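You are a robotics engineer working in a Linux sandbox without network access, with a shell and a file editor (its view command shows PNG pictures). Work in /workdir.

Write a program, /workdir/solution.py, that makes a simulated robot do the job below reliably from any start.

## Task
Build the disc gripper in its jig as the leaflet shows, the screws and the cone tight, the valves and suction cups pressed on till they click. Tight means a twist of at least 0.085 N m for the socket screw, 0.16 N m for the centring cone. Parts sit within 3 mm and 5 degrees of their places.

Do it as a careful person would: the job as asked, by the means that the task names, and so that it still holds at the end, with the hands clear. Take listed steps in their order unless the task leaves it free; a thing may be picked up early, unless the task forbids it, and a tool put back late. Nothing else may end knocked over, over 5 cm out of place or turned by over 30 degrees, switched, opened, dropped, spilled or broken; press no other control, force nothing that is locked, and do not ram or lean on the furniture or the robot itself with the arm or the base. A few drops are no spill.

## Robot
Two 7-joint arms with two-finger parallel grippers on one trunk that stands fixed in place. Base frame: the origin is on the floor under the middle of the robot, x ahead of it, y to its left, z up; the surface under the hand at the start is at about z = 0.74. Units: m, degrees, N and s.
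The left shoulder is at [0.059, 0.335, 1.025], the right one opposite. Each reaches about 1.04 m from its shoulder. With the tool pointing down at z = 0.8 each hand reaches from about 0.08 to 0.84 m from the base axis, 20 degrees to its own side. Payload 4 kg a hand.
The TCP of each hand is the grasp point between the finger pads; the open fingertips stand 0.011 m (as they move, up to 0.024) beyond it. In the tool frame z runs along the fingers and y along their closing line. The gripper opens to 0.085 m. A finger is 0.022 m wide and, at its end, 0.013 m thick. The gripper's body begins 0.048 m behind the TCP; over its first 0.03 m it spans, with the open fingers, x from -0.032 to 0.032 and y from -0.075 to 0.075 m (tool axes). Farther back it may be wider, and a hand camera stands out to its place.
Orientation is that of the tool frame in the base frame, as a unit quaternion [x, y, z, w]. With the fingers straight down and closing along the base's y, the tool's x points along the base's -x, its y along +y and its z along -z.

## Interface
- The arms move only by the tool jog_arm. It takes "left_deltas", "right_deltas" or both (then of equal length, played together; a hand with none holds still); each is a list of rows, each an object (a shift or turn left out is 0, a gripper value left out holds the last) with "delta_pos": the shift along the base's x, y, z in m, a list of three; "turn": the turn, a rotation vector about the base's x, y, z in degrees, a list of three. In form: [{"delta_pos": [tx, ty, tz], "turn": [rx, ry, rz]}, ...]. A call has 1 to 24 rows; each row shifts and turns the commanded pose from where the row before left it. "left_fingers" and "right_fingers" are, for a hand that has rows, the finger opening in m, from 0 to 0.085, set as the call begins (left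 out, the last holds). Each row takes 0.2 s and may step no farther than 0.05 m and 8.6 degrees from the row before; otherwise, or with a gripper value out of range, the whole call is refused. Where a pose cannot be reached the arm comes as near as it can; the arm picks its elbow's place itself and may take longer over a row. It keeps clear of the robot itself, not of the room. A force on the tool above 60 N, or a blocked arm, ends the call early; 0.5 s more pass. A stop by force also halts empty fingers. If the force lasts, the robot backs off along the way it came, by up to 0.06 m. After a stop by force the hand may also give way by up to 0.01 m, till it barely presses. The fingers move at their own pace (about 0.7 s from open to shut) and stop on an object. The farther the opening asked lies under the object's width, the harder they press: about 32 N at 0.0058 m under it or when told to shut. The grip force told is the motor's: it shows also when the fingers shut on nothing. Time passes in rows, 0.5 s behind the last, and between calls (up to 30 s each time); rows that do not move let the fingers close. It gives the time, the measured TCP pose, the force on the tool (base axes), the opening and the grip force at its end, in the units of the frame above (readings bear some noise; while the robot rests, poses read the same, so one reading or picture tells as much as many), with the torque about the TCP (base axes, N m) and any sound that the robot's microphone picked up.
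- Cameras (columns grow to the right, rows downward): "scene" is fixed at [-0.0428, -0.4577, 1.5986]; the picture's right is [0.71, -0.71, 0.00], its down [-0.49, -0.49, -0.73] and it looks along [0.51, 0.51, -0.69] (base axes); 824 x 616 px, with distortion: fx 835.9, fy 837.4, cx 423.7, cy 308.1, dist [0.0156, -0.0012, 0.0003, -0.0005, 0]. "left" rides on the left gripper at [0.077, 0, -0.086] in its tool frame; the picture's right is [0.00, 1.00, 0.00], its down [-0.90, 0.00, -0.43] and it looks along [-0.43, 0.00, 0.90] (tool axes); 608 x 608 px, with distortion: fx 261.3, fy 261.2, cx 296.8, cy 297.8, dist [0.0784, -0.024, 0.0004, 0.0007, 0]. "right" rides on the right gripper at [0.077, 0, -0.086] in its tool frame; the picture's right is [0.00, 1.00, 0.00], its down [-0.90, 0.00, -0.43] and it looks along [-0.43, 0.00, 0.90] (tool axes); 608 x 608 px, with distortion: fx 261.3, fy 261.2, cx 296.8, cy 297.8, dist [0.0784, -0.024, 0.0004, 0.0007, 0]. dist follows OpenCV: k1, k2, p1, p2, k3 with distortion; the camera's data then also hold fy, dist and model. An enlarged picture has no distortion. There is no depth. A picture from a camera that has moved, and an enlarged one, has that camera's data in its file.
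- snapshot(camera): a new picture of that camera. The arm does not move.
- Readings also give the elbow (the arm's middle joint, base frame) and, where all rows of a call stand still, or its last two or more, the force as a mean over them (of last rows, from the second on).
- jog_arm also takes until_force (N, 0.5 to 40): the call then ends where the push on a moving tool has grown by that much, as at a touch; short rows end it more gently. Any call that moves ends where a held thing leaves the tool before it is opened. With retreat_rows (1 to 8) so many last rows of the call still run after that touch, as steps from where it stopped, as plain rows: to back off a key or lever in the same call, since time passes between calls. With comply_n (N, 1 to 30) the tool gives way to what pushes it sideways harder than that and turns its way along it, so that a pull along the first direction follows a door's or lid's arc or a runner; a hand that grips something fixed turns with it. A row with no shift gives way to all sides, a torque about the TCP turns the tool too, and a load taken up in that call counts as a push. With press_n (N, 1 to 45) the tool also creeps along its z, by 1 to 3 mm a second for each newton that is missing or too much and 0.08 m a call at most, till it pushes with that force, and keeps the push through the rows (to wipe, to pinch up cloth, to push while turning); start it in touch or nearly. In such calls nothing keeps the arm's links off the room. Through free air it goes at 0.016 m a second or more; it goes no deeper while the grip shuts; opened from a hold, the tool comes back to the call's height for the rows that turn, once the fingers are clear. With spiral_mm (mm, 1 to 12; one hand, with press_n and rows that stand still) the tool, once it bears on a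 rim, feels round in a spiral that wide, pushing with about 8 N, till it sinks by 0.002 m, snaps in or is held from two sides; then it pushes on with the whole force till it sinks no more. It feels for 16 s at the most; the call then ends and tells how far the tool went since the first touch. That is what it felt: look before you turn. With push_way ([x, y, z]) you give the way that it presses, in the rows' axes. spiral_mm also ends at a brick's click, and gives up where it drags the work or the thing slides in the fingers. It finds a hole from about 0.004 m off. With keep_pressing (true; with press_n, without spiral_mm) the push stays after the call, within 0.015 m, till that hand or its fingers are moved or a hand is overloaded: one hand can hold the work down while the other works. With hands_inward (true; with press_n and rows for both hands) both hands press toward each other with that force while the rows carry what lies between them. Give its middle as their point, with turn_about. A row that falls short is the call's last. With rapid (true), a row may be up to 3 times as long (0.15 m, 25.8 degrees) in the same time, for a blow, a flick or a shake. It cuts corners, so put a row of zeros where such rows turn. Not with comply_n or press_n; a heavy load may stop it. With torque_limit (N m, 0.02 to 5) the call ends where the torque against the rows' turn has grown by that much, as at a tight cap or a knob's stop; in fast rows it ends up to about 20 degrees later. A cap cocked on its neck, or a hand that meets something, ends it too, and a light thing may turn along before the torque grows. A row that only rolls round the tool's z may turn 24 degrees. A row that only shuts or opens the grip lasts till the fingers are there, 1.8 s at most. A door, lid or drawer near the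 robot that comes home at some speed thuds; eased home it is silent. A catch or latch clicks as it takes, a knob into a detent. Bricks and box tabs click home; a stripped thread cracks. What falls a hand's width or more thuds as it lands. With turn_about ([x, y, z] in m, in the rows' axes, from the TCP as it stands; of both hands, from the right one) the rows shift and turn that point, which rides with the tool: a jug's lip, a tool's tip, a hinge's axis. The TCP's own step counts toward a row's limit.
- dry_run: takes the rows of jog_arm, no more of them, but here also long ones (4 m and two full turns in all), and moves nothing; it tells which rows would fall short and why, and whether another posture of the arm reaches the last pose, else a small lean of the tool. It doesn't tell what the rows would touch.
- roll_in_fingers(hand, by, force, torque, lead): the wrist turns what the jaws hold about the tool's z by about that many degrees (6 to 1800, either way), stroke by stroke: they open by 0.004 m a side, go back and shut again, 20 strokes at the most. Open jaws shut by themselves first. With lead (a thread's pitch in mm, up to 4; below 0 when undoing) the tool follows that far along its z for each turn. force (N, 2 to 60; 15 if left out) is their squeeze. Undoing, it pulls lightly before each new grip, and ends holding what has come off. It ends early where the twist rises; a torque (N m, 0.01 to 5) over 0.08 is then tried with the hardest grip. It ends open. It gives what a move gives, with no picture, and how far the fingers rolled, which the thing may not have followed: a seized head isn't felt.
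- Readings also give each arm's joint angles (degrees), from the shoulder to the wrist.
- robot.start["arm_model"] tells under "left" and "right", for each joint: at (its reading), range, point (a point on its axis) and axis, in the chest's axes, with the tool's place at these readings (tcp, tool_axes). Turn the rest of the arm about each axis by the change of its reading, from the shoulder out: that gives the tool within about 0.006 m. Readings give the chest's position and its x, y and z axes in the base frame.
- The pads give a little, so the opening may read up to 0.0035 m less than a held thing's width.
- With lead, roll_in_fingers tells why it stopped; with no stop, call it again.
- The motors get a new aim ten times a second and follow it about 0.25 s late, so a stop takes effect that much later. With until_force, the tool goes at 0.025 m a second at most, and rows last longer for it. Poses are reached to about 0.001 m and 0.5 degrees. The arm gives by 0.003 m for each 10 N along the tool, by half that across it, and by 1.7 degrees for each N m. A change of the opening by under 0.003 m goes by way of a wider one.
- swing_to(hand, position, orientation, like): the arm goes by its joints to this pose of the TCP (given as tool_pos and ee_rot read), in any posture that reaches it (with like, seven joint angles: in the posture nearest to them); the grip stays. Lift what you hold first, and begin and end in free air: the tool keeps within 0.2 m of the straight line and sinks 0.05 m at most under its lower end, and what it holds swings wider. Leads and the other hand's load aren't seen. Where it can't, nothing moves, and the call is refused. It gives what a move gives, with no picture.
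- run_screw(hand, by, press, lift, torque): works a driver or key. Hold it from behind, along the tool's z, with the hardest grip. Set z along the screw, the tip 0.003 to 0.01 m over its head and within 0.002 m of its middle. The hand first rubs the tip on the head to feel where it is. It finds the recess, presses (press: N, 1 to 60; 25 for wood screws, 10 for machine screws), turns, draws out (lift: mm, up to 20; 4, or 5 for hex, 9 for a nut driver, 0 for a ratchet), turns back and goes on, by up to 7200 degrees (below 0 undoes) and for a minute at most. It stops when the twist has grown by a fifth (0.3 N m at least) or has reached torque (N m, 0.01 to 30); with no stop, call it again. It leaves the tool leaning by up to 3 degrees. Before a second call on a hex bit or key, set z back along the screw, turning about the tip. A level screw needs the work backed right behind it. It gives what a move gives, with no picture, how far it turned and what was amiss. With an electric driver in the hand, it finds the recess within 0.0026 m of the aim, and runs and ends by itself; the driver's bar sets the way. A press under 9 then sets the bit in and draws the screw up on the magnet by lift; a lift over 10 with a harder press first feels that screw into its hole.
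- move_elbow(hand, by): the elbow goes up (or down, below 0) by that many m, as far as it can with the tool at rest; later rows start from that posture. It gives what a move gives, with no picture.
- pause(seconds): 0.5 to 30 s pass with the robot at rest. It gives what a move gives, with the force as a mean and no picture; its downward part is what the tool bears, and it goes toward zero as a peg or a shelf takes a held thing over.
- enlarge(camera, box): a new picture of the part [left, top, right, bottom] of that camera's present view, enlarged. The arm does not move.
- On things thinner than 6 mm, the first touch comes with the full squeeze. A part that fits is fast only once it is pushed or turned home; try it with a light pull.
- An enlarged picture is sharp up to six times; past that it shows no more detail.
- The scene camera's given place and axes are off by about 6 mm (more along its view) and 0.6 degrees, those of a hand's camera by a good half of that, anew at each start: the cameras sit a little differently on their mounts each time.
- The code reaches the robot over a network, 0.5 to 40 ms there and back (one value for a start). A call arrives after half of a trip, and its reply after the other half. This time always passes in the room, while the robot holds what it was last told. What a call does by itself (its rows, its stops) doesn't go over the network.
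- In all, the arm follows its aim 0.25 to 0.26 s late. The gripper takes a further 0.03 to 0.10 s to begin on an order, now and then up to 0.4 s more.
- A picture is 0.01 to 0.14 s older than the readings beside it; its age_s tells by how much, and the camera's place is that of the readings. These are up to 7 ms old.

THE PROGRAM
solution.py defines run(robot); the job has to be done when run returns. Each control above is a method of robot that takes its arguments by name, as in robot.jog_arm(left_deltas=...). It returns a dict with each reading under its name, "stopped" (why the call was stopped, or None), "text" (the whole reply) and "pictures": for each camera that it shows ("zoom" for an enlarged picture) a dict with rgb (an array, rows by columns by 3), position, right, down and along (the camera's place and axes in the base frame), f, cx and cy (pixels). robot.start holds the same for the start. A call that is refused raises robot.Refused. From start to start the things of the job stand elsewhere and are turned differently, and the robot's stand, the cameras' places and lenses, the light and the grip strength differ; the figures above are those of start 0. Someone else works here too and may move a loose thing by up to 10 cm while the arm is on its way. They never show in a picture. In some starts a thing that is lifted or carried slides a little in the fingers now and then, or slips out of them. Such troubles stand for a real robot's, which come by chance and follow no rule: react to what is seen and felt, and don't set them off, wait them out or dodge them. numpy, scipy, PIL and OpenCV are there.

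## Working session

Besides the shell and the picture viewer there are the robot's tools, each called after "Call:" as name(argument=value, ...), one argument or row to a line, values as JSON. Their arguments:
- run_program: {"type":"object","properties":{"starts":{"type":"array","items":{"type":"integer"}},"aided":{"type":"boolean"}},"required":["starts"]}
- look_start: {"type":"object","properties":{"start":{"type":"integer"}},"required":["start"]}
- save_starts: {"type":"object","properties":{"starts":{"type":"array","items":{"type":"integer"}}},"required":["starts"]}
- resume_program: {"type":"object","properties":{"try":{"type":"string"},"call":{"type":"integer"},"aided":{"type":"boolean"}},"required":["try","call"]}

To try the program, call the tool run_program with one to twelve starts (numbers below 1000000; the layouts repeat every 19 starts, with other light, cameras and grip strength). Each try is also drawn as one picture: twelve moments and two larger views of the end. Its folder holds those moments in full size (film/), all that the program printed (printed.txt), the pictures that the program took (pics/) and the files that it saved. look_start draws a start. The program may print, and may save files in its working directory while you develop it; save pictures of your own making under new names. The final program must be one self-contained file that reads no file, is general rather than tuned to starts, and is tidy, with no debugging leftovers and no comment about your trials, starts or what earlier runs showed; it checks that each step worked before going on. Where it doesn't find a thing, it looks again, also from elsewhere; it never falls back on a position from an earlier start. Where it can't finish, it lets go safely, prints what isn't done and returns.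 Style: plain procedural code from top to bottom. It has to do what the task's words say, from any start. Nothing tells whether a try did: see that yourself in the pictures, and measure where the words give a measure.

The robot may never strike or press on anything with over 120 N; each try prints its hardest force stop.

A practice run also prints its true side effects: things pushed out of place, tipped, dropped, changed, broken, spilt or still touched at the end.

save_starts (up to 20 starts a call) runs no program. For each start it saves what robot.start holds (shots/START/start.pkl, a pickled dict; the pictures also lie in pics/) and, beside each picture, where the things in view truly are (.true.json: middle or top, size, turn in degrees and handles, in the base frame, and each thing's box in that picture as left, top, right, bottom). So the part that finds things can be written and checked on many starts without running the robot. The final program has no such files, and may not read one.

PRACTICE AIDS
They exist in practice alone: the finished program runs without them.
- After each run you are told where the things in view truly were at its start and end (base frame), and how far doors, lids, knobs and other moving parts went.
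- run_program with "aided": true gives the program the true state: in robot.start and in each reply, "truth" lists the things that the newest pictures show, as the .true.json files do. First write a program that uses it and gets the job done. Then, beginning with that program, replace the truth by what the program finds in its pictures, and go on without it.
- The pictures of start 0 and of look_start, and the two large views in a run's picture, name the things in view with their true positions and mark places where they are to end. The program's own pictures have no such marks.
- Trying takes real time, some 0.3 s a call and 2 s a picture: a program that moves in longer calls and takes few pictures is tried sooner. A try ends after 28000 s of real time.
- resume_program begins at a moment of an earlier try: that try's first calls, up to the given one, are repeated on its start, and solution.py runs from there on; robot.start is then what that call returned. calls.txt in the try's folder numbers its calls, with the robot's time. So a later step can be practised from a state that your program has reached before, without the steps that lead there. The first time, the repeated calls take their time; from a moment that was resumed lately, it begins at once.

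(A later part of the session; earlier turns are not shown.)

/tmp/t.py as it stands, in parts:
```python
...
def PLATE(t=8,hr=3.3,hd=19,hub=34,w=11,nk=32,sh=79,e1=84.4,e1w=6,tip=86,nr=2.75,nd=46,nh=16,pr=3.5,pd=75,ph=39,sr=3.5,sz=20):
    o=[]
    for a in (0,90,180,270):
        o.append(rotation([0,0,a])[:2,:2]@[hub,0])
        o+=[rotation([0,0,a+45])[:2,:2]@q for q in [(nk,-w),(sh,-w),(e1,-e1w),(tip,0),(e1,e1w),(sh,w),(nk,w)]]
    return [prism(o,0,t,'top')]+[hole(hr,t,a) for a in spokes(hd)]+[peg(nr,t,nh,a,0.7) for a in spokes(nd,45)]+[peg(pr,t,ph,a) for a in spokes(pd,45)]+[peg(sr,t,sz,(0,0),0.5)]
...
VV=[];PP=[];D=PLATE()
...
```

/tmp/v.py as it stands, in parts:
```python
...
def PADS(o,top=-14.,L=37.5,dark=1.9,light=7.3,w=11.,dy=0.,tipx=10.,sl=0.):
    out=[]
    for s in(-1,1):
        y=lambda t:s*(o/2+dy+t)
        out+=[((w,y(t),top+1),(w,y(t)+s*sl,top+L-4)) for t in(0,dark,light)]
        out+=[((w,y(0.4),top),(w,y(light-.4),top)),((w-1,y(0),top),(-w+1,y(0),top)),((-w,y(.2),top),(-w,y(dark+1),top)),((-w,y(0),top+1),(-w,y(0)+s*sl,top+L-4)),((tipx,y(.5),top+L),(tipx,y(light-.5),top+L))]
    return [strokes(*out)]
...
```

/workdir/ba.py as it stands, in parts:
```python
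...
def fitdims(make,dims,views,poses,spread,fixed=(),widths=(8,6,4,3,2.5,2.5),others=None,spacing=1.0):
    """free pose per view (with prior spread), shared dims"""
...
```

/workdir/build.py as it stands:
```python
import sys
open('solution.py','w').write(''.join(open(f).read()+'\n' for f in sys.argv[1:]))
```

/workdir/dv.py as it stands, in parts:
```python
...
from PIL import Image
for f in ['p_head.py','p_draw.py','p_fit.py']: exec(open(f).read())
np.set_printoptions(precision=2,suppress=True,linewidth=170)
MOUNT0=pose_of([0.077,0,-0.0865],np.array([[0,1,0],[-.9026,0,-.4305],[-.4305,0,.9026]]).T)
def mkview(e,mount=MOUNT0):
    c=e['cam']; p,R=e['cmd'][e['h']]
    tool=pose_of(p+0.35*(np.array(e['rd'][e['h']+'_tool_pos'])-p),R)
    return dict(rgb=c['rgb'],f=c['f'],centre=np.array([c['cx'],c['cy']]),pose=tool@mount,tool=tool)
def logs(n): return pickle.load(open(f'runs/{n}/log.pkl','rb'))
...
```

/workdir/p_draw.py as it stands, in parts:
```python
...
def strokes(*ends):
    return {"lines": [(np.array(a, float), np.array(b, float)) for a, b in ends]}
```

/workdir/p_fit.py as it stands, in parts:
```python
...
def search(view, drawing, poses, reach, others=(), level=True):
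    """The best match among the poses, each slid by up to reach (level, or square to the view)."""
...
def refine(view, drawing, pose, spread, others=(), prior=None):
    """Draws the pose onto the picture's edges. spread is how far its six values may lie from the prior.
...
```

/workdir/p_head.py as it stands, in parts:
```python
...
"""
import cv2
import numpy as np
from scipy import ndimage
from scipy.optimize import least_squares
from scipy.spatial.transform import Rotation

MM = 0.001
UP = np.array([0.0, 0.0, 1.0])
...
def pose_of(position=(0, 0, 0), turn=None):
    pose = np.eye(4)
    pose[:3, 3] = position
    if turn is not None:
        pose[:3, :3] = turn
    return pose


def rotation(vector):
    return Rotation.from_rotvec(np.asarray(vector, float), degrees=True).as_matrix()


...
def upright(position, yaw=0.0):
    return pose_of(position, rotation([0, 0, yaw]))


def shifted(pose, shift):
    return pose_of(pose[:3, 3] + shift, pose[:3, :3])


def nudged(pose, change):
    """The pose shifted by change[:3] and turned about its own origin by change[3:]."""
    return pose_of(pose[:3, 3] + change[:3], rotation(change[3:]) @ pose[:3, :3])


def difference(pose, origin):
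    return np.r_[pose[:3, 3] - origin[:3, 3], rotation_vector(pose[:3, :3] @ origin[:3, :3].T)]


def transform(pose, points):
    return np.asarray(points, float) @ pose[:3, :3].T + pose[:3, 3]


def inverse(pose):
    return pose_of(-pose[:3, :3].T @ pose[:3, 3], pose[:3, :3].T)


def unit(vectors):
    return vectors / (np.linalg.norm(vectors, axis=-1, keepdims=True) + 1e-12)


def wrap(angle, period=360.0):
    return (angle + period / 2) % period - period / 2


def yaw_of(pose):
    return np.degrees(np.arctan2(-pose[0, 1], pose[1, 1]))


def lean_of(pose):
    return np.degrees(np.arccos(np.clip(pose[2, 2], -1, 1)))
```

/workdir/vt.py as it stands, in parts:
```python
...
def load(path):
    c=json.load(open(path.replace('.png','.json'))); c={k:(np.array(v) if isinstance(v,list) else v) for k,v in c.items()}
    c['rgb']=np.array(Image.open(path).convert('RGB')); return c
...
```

View /tmp/a.png

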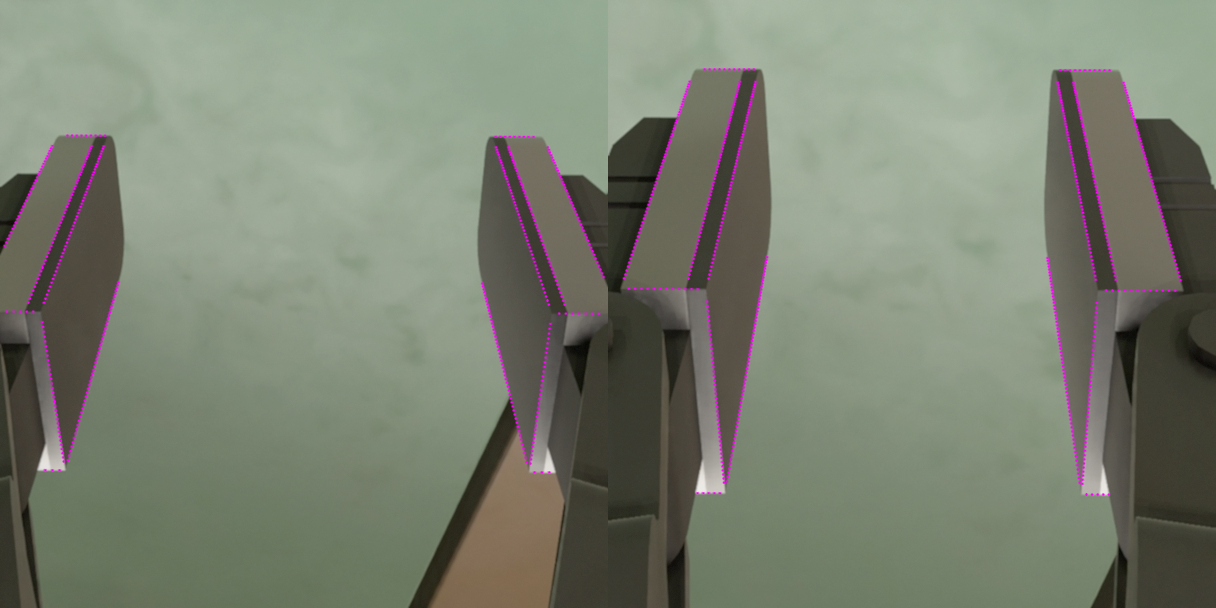

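```bash
cd /workdir; cat > /tmp/w.py <<'E'
__name__='x'
exec(open('/tmp/v.py').read())
exec(open('/tmp/t.py').read().split('import inspect')[0].split('\n',1)[1])
import inspect
dims=dict(t=8,hr=3.3,hd=19,hub=34,w=11,nk=32,sh=74,e1=81.8,e1w=7.8,tip=85,nr=2.78,nd=45,nh=17,pr=4,pd=74,ph=38.5,sr=3.5,sz=22)
D=PLATE(**dims); S=[];VV=[];PP=[]
for s in(21,36,14,15):
    L=logs(f'010_start{s}'); ps=[]
    for k,o,top in((1,50.3,-15.5),(2,30.26,-13.9)):
        v=mkview(L[k]); v['pose']=MOUNT0; F=PADS(o,top,35.66,1.58,6.64,11,.08,10,.02)
        p=search(v,F,[pose_of(MOUNT0[:3,2]*z) for z in np.arange(-8,8.1,1)*MM],0.008,level=False); p,sh=refine(v,F,p,[.003]*3+[.5]*3); ps.append(difference(p,np.eye(4))); print(ps[-1]*[1e3,1e3,1e3,1,1,1],sh)
    m=inverse(nudged(np.eye(4),np.mean(ps,0)))@MOUNT0
    for e in L[8:]:
        t=e['truth']; J=upright([*t['centre'][:2],0.74],t['yaw'])
        v=mkview(e,m); p=search(v,D,[shifted(J,[0,0,z]) for z in(-.003,0,.003)],0.01); p,sh=refine(v,D,p,[.003]*3+[.4]*3); v.pop('slopes'); v.update(J=J,e=e,m=m,s=s); VV.append(v);PP.append(p)
d,P=fitdims(PLATE,dims,VV[::2],PP[::2],[.003]*3+[.4]*3,spacing=1.5,fixed=['hd','t'],widths=(4,3,2.5,2.5))
D=PLATE(**d);G=[]
for v,p in zip(VV,PP):
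    p,sh=refine(v,D,p,[.003]*3+[.4]*3); v.pop('slopes'); e=v['e'];h='left'
    G.append(dict(c=inverse(v['pose'])@p,sh=sh,J=v['J'],m=v['m'],cmd=pose_of(*e['cmd'][h]),rd=pose_of(e['rd'][h+'_tool_pos'],Rotation.from_quat(e['rd'][h+'_ee_rot']).as_matrix()),cam=pose_of(e['cam']['position'],np.array([e['cam'][k] for k in('right','down','along')]).T)@inverse(MOUNT0)))
pickle.dump(G,open('/tmp/G2.pkl','wb'))
E
python3 /tmp/w.py; cat > /tmp/u2.py <<'E'
exec(open('ba.py').read())
G=pickle.load(open('/tmp/G2.pkl','rb'))
for src in 'cmd','rd','cam':
    def res(x):
        r=[]
        for i,a in enumerate(G):
            k=7+3*(i//12); J=nudged(a['J'],np.r_[x[k:k+2],0,0,0,x[k+2]])
            c=a['c'].copy(); c[:3,3]*=1+x[6]
            r.append(difference(a[src]@nudged(np.eye(4),x[:6])@a['m']@c,J)/np.r_[[.0006]*3,[.15]*3])
        return np.ravel(r)
    o=least_squares(res,np.zeros(19),x_scale=[.001]*3+[.1]*3+[.001]+[.001,.001,.1]*4,loss='soft_l1')
    r=res(o.x).reshape(-1,6)*np.r_[[.6]*3,[.15]*3]
    print(src,'common offset',o.x[:3]*1000,o.x[3:6],'scale',round(o.x[6],4),'rms',np.sqrt((r**2).mean(0)),o.x[7:].reshape(4,3)*[1e3,1e3,1])
    print(r.reshape(4,12,6).mean(1))
E
python3 /tmp/u2.py
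```

```text
[ 2.67 -1.07  1.79 -0.26 -0.01  0.04] 0.9831649831649831
[ 2.66 -1.06  2.82 -0.26  0.01  0.01] 0.9922480620155039
[ 0.66 -1.06 -4.2  -0.12 -0.21  0.27] 0.9879101899827288
[ 0.64 -1.05 -3.17 -0.12 -0.2   0.26] 0.9896507115135834
[ 1.67  1.66 -1.19 -0.25 -0.36 -0.16] 0.9827882960413081
[ 1.7   1.67 -0.22 -0.25 -0.39 -0.16] 0.9908376963350786
[ 4.44  0.25 -6.   -0.12  0.12  0.23] 0.9846938775510204
[ 4.48  0.26 -5.05 -0.12  0.14  0.23] 0.9921363040629095
{'t': 8.0, 'hr': 3.26, 'hd': 19.0, 'hub': 34.05, 'w': 11.06, 'nk': 32.05, 'sh': 74.0, 'e1': 81.8, 'e1w': 7.81, 'tip': 85.02, 'nr': 2.93, 'nd': 45.04, 'nh': 17.53, 'pr': 3.95, 'pd': 73.96, 'ph': 38.41, 'sr': 3.44, 'sz': 21.82} share 0.9099772240230521
cmd common offset [-0.84 -0.    0.55] [ 0.   -0.07  0.05] scale -0.0068 rms [0.71 0.63 1.15 0.14 0.14 0.1 ] [[ 0.02 -0.37  0.25]
 [-0.28  1.28 -0.14]
 [-1.47  0.96 -0.52]
 [-0.17  1.67  0.33]]
[[ 0.08  0.06  0.42 -0.08  0.    0.  ]
 [ 0.01  0.03 -0.09  0.06 -0.03 -0.  ]
 [ 0.04 -0.04  0.27  0.01  0.1  -0.  ]
 [-0.05 -0.02 -0.17  0.02  0.04  0.01]]
rd common offset [-0.14 -0.03 -0.6 ] [-0.   -0.11 -0.17] scale 0.0014 rms [0.51 0.56 0.56 0.08 0.06 0.07] [[-0.33  0.27  0.58]
 [ 0.34  0.31  0.15]
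 [-0.1  -0.12 -0.19]
 [-0.06 -0.05  0.66]]
[[ 0.02  0.13  0.14 -0.02  0.01  0.01]
 [-0.02 -0.   -0.03  0.03 -0.03 -0.  ]
 [-0.01 -0.   -0.2   0.02 -0.04 -0.  ]
 [-0.01  0.02  0.    0.02 -0.   -0.  ]]
cam common offset [ 0.05 -0.08 -0.06] [ 0.   -0.13  0.02] scale -0.0002 rms [0.54 0.65 0.6  0.05 0.06 0.05] [[ 0.08 -0.29  0.4 ]
 [ 0.39 -0.35 -0.06]
 [ 0.17 -0.29 -0.38]
 [-0.67 -0.05  0.44]]
[[ 0.03 -0.02  0.36 -0.    0.03  0.  ]
 [-0.    0.04 -0.27  0.02 -0.02 -0.  ]
 [ 0.02 -0.07 -0.26 -0.   -0.02 -0.  ]
 [ 0.04 -0.04 -0.06 -0.02 -0.    0.  ]]
```

```bash
cd /workdir; cat > /tmp/x.py <<'E'
exec(open('dv.py').read())
for n in sorted(glob.glob('runs/008*'))[:5]+sorted(glob.glob('runs/010*')):
    L=logs(n[5:])
    for h in('left','right'):
        D=[];C=[];seen=set()
        for e in L:
            if e.get('h')!=h or 'cam' not in e or tuple(e['cam']['position']) in seen: continue
            seen.add(tuple(e['cam']['position']))
            rd=pose_of(e['rd'][h+'_tool_pos'],Rotation.from_quat(e['rd'][h+'_ee_rot']).as_matrix()); cam=pose_of(e['cam']['position'],np.array([e['cam'][k] for k in('right','down','along')]).T)
            D.append(difference(inverse(rd)@cam,MOUNT0)*[1e3,1e3,1e3,1,1,1]); C.append(difference(rd,pose_of(*e['cmd'][h]))*[1e3,1e3,1e3,1,1,1])
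        if len(D)>8: print(n[5:],h,len(D),'cam-rd',np.mean(D,0),np.std(D,0)[[0,3,5]],'rd-cmd',np.median(C,0),np.std(C,0)[[0,2,5]])
print(L[9]['rd']['text'])
E
python3 /tmp/x.py
```

```text
008_start0 left 16 cam-rd [-0.32  0.11 -0.67  0.01 -0.01  0.  ] [0.74 0.06 0.07] rd-cmd [ 0.18 -0.37  0.09  0.    0.    0.01] [1.17 1.14 0.12]
008_start0 right 19 cam-rd [-0.67  0.45 -0.05 -0.    0.02 -0.02] [0.81 0.09 0.07] rd-cmd [ 1.2   0.73 -0.6  -0.1  -0.01 -0.  ] [1.22 0.99 0.12]
008_start10 left 15 cam-rd [-0.15  0.61 -0.34 -0.02  0.01  0.  ] [0.88 0.07 0.08] rd-cmd [-0.11 -0.59 -0.88 -0.1   0.1  -0.05] [1.28 1.01 0.16]
008_start10 right 19 cam-rd [-0.66  0.32  0.04  0.05  0.05 -0.01] [1.15 0.09 0.08] rd-cmd [ 0.74 -1.01  0.8   0.04 -0.11 -0.06] [1.53 1.21 0.13]
008_start16 left 13 cam-rd [-0.73  0.28 -0.27 -0.04 -0.    0.02] [0.77 0.06 0.09] rd-cmd [-33.9   14.7   -2.     8.41  -0.04   0.  ] [17.12 27.61 78.09]
008_start16 right 16 cam-rd [-1.   -0.01  0.29 -0.04  0.03  0.02] [1.24 0.07 0.1 ] rd-cmd [ 2.16  1.56  1.4   0.   -0.06  0.  ] [1.37 1.38 0.66]
008_start2 left 15 cam-rd [-0.19  0.38 -0.45 -0.01  0.06  0.01] [0.71 0.08 0.08] rd-cmd [ 1.41 -1.1   1.    0.    0.23  0.17] [1.14 0.92 0.12]
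008_start2 right 17 cam-rd [ 0.2  -0.02  0.43 -0.01 -0.01 -0.02] [0.78 0.08 0.08] rd-cmd [ -6.98  -1.87 -18.3   -6.08  -2.41  -0.11] [ 4.25 10.6  97.76]
008_start23 left 14 cam-rd [-0.38 -0.41 -0.35  0.05  0.07 -0.04] [1.13 0.1  0.1 ] rd-cmd [-0.8   0.74 -0.06  0.02 -0.11 -0.09] [1.16 1.28 0.14]
008_start23 right 17 cam-rd [ 0.33 -0.09  0.38  0.05  0.01  0.01] [1.36 0.07 0.08] rd-cmd [-0.55  0.5   0.8   0.11  0.   -0.  ] [1.79 1.68 0.13]
010_start14 left 13 cam-rd [-0.2  -0.   -0.11 -0.    0.01 -0.01] [0.36 0.1  0.09] rd-cmd [ 1.07 -1.21  0.15  0.02 -0.1   0.11] [0.7  1.69 0.1 ]
010_start15 left 13 cam-rd [-0.33  0.44 -0.21  0.    0.05  0.03] [0.83 0.08 0.08] rd-cmd [ 0.02 -1.75  0.76 -0.02 -0.02  0.17] [1.05 1.41 0.16]
010_start21 left 13 cam-rd [-0.52 -0.04 -0.47  0.04 -0.01 -0.01] [1.16 0.07 0.1 ] rd-cmd [-0.13  0.58  0.55  0.02  0.03  0.15] [1.07 0.92 0.14]
010_start36 left 13 cam-rd [-0.12  0.02  0.02 -0.03  0.01  0.01] [0.52 0.06 0.08] rd-cmd [ 0.82 -0.88  0.75 -0.01  0.01  0.07] [0.82 0.76 0.14]
t: 22.9
left_tool_pos: [0.5492, 0.2771, 0.847]
left_ee_rot: [-0.534, 0.836, -0.07, -0.11]
left_force: [0.0, 0.6, -0.6]
left_mean force: [0.06, 0.07, 0.57]
left_wrist_torque: [0.01, 0.0, 0.02]
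left_opening: 0.0852
left_grasp_force: 0.0
left_joint angles: [-13.6, 43.2, -19.4, 86.4, -0.7, 58.2, 113.9]
left_elbow: [0.337, 0.4019, 1.3345]
right_tool_pos: [0.4493, -0.3, 0.9997]
right_ee_rot: [0.131, 0.991, -0.001, 0.001]
right_force: [-0.2, -0.4, -0.5]
right_mean force: [-0.07, -0.06, -0.13]
right_wrist_torque: [0.03, 0.01, 0.02]
right_opening: 0.0084
right_grasp_force: 0.1
right_joint angles: [-37.2, 23.3, -58.0, 98.2, 21.0, 70.2, 138.9]
right_elbow: [0.1809, -0.4314, 1.4152]
left joints allow a turn about the tool's z of: [110.0, -340.0]
chest position: [0.0006, -0.0012, 1.0243]
chest axes: [[1.0, 0.0, 0.0], [0.0, 1.0, 0.0], [0.0, 0.0, 1.0]]
```

```bash
cd /workdir; sed -i 's/\[0.077,0,-0.0865\]/[0.0766,0,-0.0866]/' dv.py; cat ml.py; python3 - <<'E'
exec(open('dv.py').read())
print([e['tag'] for e in logs('007_start10')])
L=logs('008_start10'); print([e['tag'] for e in L]); print(L[-1].keys(), L[-1].get('truth'))
for t in L[0]['all']: print(t['name'],t['size'] if 'size' in t else t, end='; ')
E
python3 ml.py 007_start10 'held' 3 420
```

```text
import sys,pickle,re,cv2,numpy as np
from PIL import Image
L=pickle.load(open(sys.argv[1]+'/log.pkl','rb')); pat=sys.argv[2]; cols=int(sys.argv[3]); w=int(sys.argv[4])
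ims=[]
for e in L:
    if re.search(pat,e['tag']):
        im=cv2.resize(e['cam']['rgb'],(w,w),interpolation=cv2.INTER_AREA); cv2.putText(im,e['tag'],(3,14),0,0.45,(255,255,0),1); ims.append(im)
while len(ims)%cols: ims.append(ims[0]*0)
Image.fromarray(np.vstack([np.hstack(ims[i:i+cols]) for i in range(0,len(ims),cols)])).save('/tmp/a.png')
['hand 0 0.085', 'own 0.085', 'hand -90 0.085', 'own 0.085', 'hand -90 0.04', 'own 0.04', 'hand -90 0.015', 'own 0.015', 'hand -90 0.0', 'own 0.0', 'valve pre', 'valve held', 'valve side0', 'valve side90', 'spring pre', 'spring held', 'spring side0', 'spring side90', 'cup pre', 'cup held', 'cup side0', 'cup side90', 'cone pre', 'cone held', 'cone side0', 'cone side90', 'block pre', 'block held', 'block side0', 'block side90', 'screw pre', 'screw held', 'screw side0', 'screw side90']
['survey', 'survey', 'survey', 'survey', 'survey', 'survey', 'jig', 'jig', 'jig', 'jig', 'jig', 'jig', 'part wrist block', 'part coil spring', 'part red air valve', 'part suction cup', 'survey', 'survey', 'survey', 'survey', 'survey', 'survey', 'jig', 'jig', 'jig', 'jig', 'jig', 'jig', 'rack', 'rack', 'rack', 'part cross plate', 'part coil spring', 'part socket screw', 'part centring cone', 'part suction cup']
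dict_keys(['tag', 'h', 'cam', 'cmd', 'rd', 'truth']) {'name': 'suction cup', 'centre': [0.341, -0.169, 0.751], 'size': [0.025, 0.025, 0.022], 'yaw': -125.0, 'tilt': 0, 'foot_top_z': [0.74, 0.762]}
wrist block [0.056, 0.056, 0.05]; cross plate [0.127, 0.127, 0.039]; coil spring [0.014, 0.014, 0.022]; coil spring [0.014, 0.014, 0.022]; coil spring [0.014, 0.014, 0.022]; coil spring [0.014, 0.014, 0.022]; socket screw [0.01, 0.01, 0.022]; socket screw [0.01, 0.01, 0.022]; centring cone [0.037, 0.037, 0.048]; red air valve [0.015, 0.015, 0.024]; red air valve [0.015, 0.015, 0.024]; red air valve [0.015, 0.015, 0.024]; red air valve [0.015, 0.015, 0.024]; suction cup [0.025, 0.025, 0.022]; suction cup [0.025, 0.025, 0.022]; suction cup [0.025, 0.025, 0.022]; Traceback (most recent call last):
  File "/workdir/ml.py", line 3, in <module>
    L=pickle.load(open(sys.argv[1]+'/log.pkl','rb')); pat=sys.argv[2]; cols=int(sys.argv[3]); w=int(sys.argv[4])
                  ~~~~^^^^^^^^^^^^^^^^^^^^^^^^^^^^^
FileNotFoundError: [Errno 2] No such file or directory: '007_start10/log.pkl'
```

View /tmp/a.png

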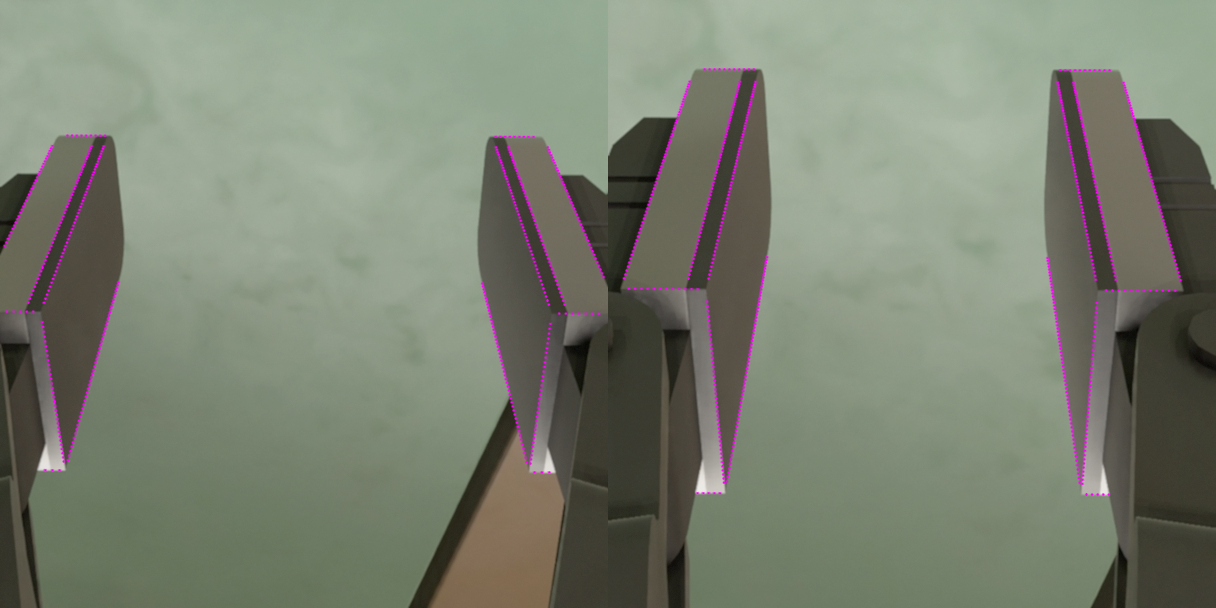

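```bash
cd /workdir; sed -i "s#open(sys.argv\[1\]+#open('runs/'+sys.argv[1]+#" ml.py; python3 ml.py 007_start10 'held|pre' 4 380
```

```text
(no output)
```

View /tmp/a.png

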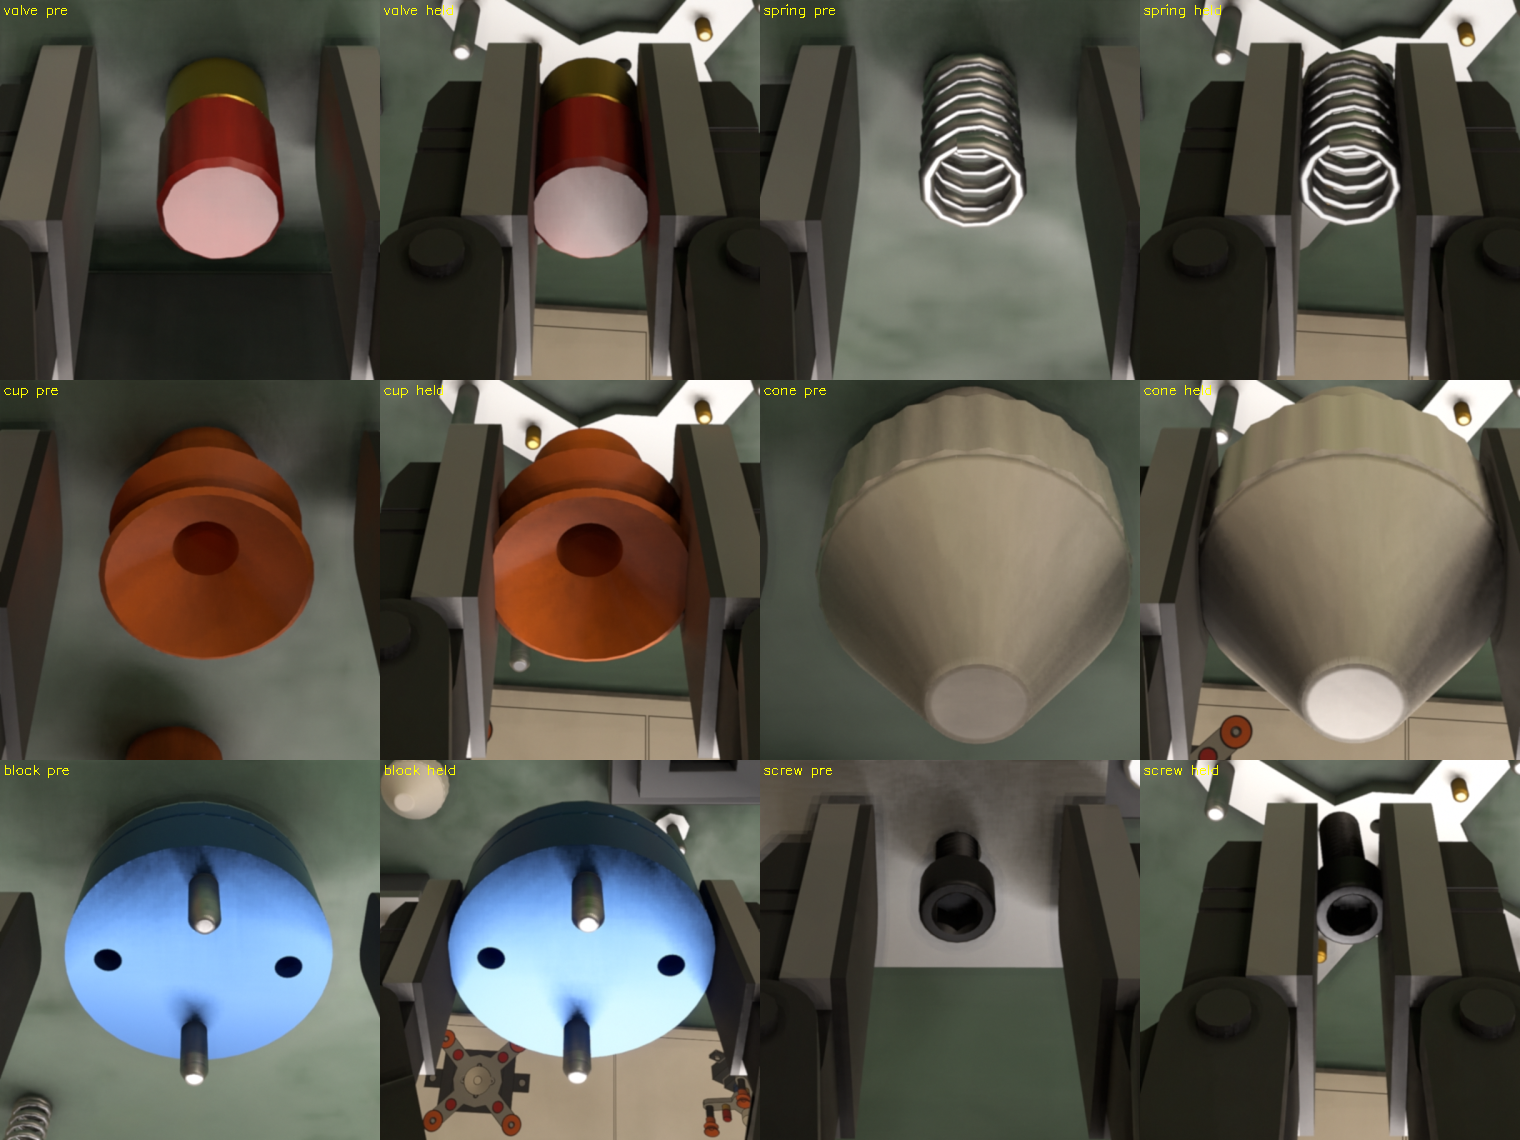

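```bash
cd /workdir
python3 - <<'E'
s=open('p_head.py').read()
s=s.replace('import cv2\n','from types import SimpleNamespace\n\nimport cv2\n').replace('from scipy.optimize import least_squares\n','')
open('p_head.py','w').write(s)
E
cat > p_arm.py <<'E'


# ---------------------------------------------------------------- moving the arms

TABLE = 0.74
DOWN = rotation([0, 180, 0])
CAMERA_MOUNT = pose_of([0.0766, 0, -0.0866], rotation([0, -25.5, 0]) @ rotation([0, 0, 90]))
LENS = np.array([[261.3, 0, 296.8], [0, 261.2, 297.8], [0, 0, 1]])
DISTORTION = np.array([0.0784, -0.024, 0.0004, 0.0007, 0])
READING_NOISE = 0.55 * MM
WRIST_TO_TCP = 0.3095
ARM_LENGTH = 0.724


class Trouble(Exception):
    """A step did not go as planned."""


def tool_pose(position, yaw, lean=(0, 0, 0)):
    return pose_of(position, rotation(lean) @ rotation([0, 0, yaw]) @ DOWN)


def tool_lean(pose):
    return unit(np.cross(-UP, pose[:3, 2])) * (180 - lean_of(pose))


def bearing(hand, position):
    return np.degrees(np.arctan2(position[1] - hand.shoulder[1], position[0] - hand.shoulder[0]))


def wrist_roll(hand, pose):
    """How far the tool is turned from the middle of the wrist's travel."""
    yaw = yaw_of(pose_of(turn=rotation(-tool_lean(pose)) @ pose[:3, :3]))
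    return wrap(yaw - bearing(hand, pose[:3, 3] - WRIST_TO_TCP * pose[:3, 2]) - 160 * hand.sign)


def tool_yaw(hand, pose):
    """The tool's yaw, counted on through the wrist's travel."""
    return wrist_roll(hand, pose) + bearing(hand, pose[:3, 3] - WRIST_TO_TCP * pose[:3, 2]) + 160 * hand.sign


def stretch(hand, pose):
    return np.linalg.norm(pose[:3, 3] - WRIST_TO_TCP * pose[:3, 2] - hand.shoulder)


def read_pose(reply, side):
    return pose_of(reply[side + "_tool_pos"], Rotation.from_quat(reply[side + "_ee_rot"]).as_matrix())


def new_hand(reply, side):
    sign = 1 if side == "left" else -1
    return SimpleNamespace(side=side, sign=sign, shoulder=np.array([0.06, 0.33 * sign, 1.025]), mount=CAMERA_MOUNT,
                           pose=read_pose(reply, side), doubt=READING_NOISE, pictured=False,
                           opening=reply[side + "_opening"], part=None, grip=None)


def blend_in(hand, measured):
    """Weighs a noisy reading against where the hand was sent."""
    change = difference(measured, hand.pose)
    if np.linalg.norm(change[:3]) > 3 * MM or np.linalg.norm(change[3:]) > 0.8:
        hand.doubt = 0.01
    gain = hand.doubt ** 2 / (hand.doubt ** 2 + READING_NOISE ** 2)
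    hand.pose = nudged(hand.pose, gain * change)
    hand.doubt *= np.sqrt(1 - gain)


def command(job, hand, control, doubt=0.01, **arguments):
    """Runs one of the robot's controls and takes in the hand's readings."""
    job.reply = getattr(job.robot, control)(**arguments)
    hand.doubt = 0.01 if job.reply["stopped"] else np.hypot(hand.doubt, doubt)
    blend_in(hand, read_pose(job.reply, hand.side))
    hand.opening, hand.pictured = job.reply[hand.side + "_opening"], False
    return job.reply


def poses_between(hand, start, end, shares):
    yaws = tool_yaw(hand, start), tool_yaw(hand, end)
    if np.linalg.norm(difference(end, start)[3:]) < 20 and abs(wrist_roll(hand, start)) > 170:
        yaws = yaws[0], yaws[0] + wrap(yaws[1] - yaws[0])
    return [tool_pose((1 - s) * start[:3, 3] + s * end[:3, 3], (1 - s) * yaws[0] + s * yaws[1],
                      (1 - s) * tool_lean(start) + s * tool_lean(end)) for s in shares]


def rows_through(hand, corners, step):
    """Rows that lead through the poses, easing in and out of each leg."""
    poses = [hand.pose]
    for end in corners:
        sketch = poses_between(hand, poses[-1], end, np.linspace(0, 1, 5))
        legs = np.array([difference(b, a) for a, b in zip(sketch, sketch[1:])])
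        size = 4 * max(np.linalg.norm(legs[:, :3], axis=1).max() / step, np.linalg.norm(legs[:, 3:], axis=1).max() / 8)
        count = int(np.ceil(size))
        paces = np.r_[0.5, np.ones(count - 1), 0.5] if count > 2 else np.ones(count)
        poses += poses_between(hand, poses[-1], end, np.cumsum(paces) / max(paces.sum(), 1))
    return [difference(b, a) for a, b in zip(poses, poses[1:])]


def move(job, hand, *corners, step=0.035, fingers=None, rest=1, **options):
    """Moves through the poses in straight lines. Gives the reason if the move was stopped."""
    changes = rows_through(hand, corners, step) + [np.zeros(6)] * rest
    if fingers is not None:
        options[hand.side + "_fingers"] = float(fingers)
    for first in range(0, len(changes), 24):
        batch = changes[first:first + 24]
        for change in batch:
            hand.pose = nudged(hand.pose, change)
        way = sum(0.004 * np.linalg.norm(c[:3]) + 1e-5 * np.linalg.norm(c[3:]) for c in batch)
        options[hand.side + "_deltas"] = [{"delta_pos": c[:3].tolist(), "turn": c[3:].tolist()} for c in batch]
        if command(job, hand, "jog_arm", 0.01 if "press_n" in options else way + 0.1 * MM, **options)["stopped"]:
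            return job.reply["stopped"]
    return None


def set_fingers(job, hand, opening):
    move(job, hand, fingers=opening, rest=5)
    return hand.opening


# ---------------------------------------------------------------- looking with a hand's camera

def enlarged(job, hand, box):
    picture = job.robot.enlarge(camera=hand.side, box=[int(round(v)) for v in box])["pictures"]["zoom"]
    if not hand.pictured:
        axes = np.array([picture[name] for name in ("right", "down", "along")]).T
        blend_in(hand, pose_of(picture["position"], Rotation.from_matrix(axes).as_matrix()) @ inverse(CAMERA_MOUNT))
        hand.pictured = True
    return {"rgb": np.asarray(picture["rgb"]), "f": picture["f"], "centre": np.array([picture["cx"], picture["cy"]]),
            "pose": hand.pose @ hand.mount}


def view_of(job, hand, point, radius):
    """An enlarged picture of what lies within the radius of the point."""
    local = transform(inverse(hand.pose @ hand.mount), point)
    pixel = cv2.projectPoints(local[None], np.zeros(3), np.zeros(3), LENS, DISTORTION)[0].ravel()
    half = np.clip(LENS[0, 0] * radius / local[2], 50, 300)
    u, v = np.clip(pixel, half, 608 - half)
    return enlarged(job, hand, (u - half, v - half, u + half, v + half))


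def pad_edges(opening):
    """The sharp edges of both finger pads, in the tool frame (mm)."""
    ends = []
    for side in (-1, 1):
        face, joint, back = (side * (opening / 2 + depth) for depth in (0.08, 1.66, 6.72))
        ends += [((11, y, -12.7), (11, y, 18)) for y in (face, joint, back)]
        ends += [((11, face, -13.7), (11, back, -13.7)), ((10, face, -13.7), (-10, face, -13.7)),
                 ((-11, face, -13.7), (-11, joint + side, -13.7)), ((-11, face, -12.7), (-11, face, 18)),
                 ((10, face + side / 2, 21.96), (10, back - side / 2, 21.96))]
    return [strokes(*ends)]


def calibrate(job, hand):
    """Finds how the camera really sits on the hand, from a picture of the hand's own pads."""
    set_fingers(job, hand, 0.03)
    view = view_of(job, hand, transform(hand.pose, [0, 0, 0.003]), 0.029)
    view["pose"] = CAMERA_MOUNT
    pads = pad_edges(30.26)
    depths = [pose_of(CAMERA_MOUNT[:3, 2] * depth * MM) for depth in range(-9, 10)]
    seen, share = refine(view, pads, search(view, pads, depths, 0.009, level=False), [0.003] * 3 + [0.5] * 3)
    if share > 0.8:
        hand.mount = pose_of(turn=rotation([0, -0.12, 0])) @ inverse(seen) @ CAMERA_MOUNT
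    return share > 0.8
E
cat > d_log.py <<'E'


import pickle, time
np.set_printoptions(precision=2, suppress=True, linewidth=200)
LOG=[]
def keep(tag,hand,view,**k):
    LOG.append(dict(tag=tag,h=hand.side,view={a:view[a] for a in('rgb','f','centre','pose')},tool=hand.pose.copy(),opening=hand.opening,**k))
def save(): pickle.dump(LOG,open('log.pkl','wb'))
def mm6(d): return np.round(np.array(d)*[1e3,1e3,1e3,1,1,1],2)
def brief(job,hand,tag=''):
    r=job.reply; h=hand.side
    ex=[l for l in r['text'].split('\n') if not l.startswith(('left_','right_','chest','t:','left joints','right joints'))]
    print(tag,r['t'],np.round(np.array(r[h+'_tool_pos'])*1000,1),'F',r[h+'_force'],'T',r[h+'_wrist_torque'],'open',r[h+'_opening'],r[h+'_grasp_force'],r['stopped'],ex)
E
cat > e2.py <<'E'
def aim_cam(hand,P,yaw,dist,lean=(0,0,0),off=0.0):
    T=tool_pose([0,0,0],yaw,lean); d=unit(np.array([-.43+off,0,.903]))
    return shifted(T,np.array(P)-transform(T,CAMERA_MOUNT[:3,3]+d*dist))
GZ={'red air valve':(.767,.03,.02),'coil spring':(.768,.03,.02),'suction cup':(.766,.04,.024),'centring cone':(.776,.052,.034),'wrist block':(.78,.072,.045),'socket screw':(.8,.022,.02)}
def run(robot):
    job=SimpleNamespace(robot=robot,reply=robot.start); H=[new_hand(robot.start,s) for s in('left','right')]
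    T=robot.start['truth']
    for h in H:
        move(job,h,tool_pose([0.38,h.sign*0.42,1.0],h.sign*40)); print(calibrate(job,h),mm6(difference(h.mount,CAMERA_MOUNT)))
    sc=sorted([t for t in T if t['name']=='socket screw'],key=lambda t:-t['centre'][1])
    s1=np.array(sc[0]['centre']); J=np.array([s1[0]-.12,s1[1]+.19,.77]); K=np.array([s1[0],s1[1]-.106,.84])
    for h in H:
        for t in T:
            P=np.array(t['centre'])
            if t['name'] not in GZ or (P[1]>0)!=(h.sign>0): continue
            z,op,rad=GZ[t['name']]
            if any(o is not t and np.hypot(*(np.array(o['centre'])-P)[:2])<(op/2+.02+o['size'][0]*.65) for o in T if o['name']!='socket screw'): continue
            if np.hypot(*(P-J)[:2])<.11 or (np.hypot(*(P-K)[:2])<.10) or P[0]>J[0]+.17 or (t['name']!='socket screw' and abs(P[0]-s1[0])<.05 and -.19<P[1]-s1[1]<.07): continue
            G=tool_pose([P[0],P[1],z],bearing(h,P)+h.sign*30)
            if stretch(h,shifted(G,[0,0,.14]))>.71: continue
            up=shifted(G,[0,0,.92-z])
            move(job,h,up,shifted(G,[0,0,.045]),fingers=op)
            keep('hover '+t['name'],h,view_of(job,h,P,rad*1.3),truth=t)
            st=move(job,h,G,until_force=8)
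            if st: brief(job,h,t['name'])
            keep('pre '+t['name'],h,view_of(job,h,P,rad),truth=t)
            move(job,h,up)
        move(job,h,shifted(h.pose,[0,0,.03]),fingers=.085)
        for y in(25,90,160):
            G=aim_cam(h,J,bearing(h,J)+h.sign*y,.24)
            if stretch(h,G)<.715: move(job,h,shifted(G,[0,0,.04]),G); keep('jig',h,view_of(job,h,J,.075),J=J); move(job,h,shifted(h.pose,[0,0,.04]))
        if h.sign<0:
            for y in(-20,-70,-110):
                G=aim_cam(h,K,y,.24)
                if stretch(h,G)<.715: move(job,h,G); keep('key',h,view_of(job,h,K,.08),K=K)
        move(job,h,tool_pose([0.35,h.sign*0.45,1.0],h.sign*40))
    save()
E
python3 build.py p_head.py p_draw.py p_fit.py p_arm.py d_log.py e2.py; python3 - <<'E'
exec(open('dv.py').read()); exec(open('p_arm.py').read())
print(CAMERA_MOUNT-MOUNT0)
E
```

```text
[[ 0.  0. -0.  0.]
 [ 0.  0.  0.  0.]
 [ 0. -0. -0.  0.]
 [ 0.  0.  0.  0.]]
```

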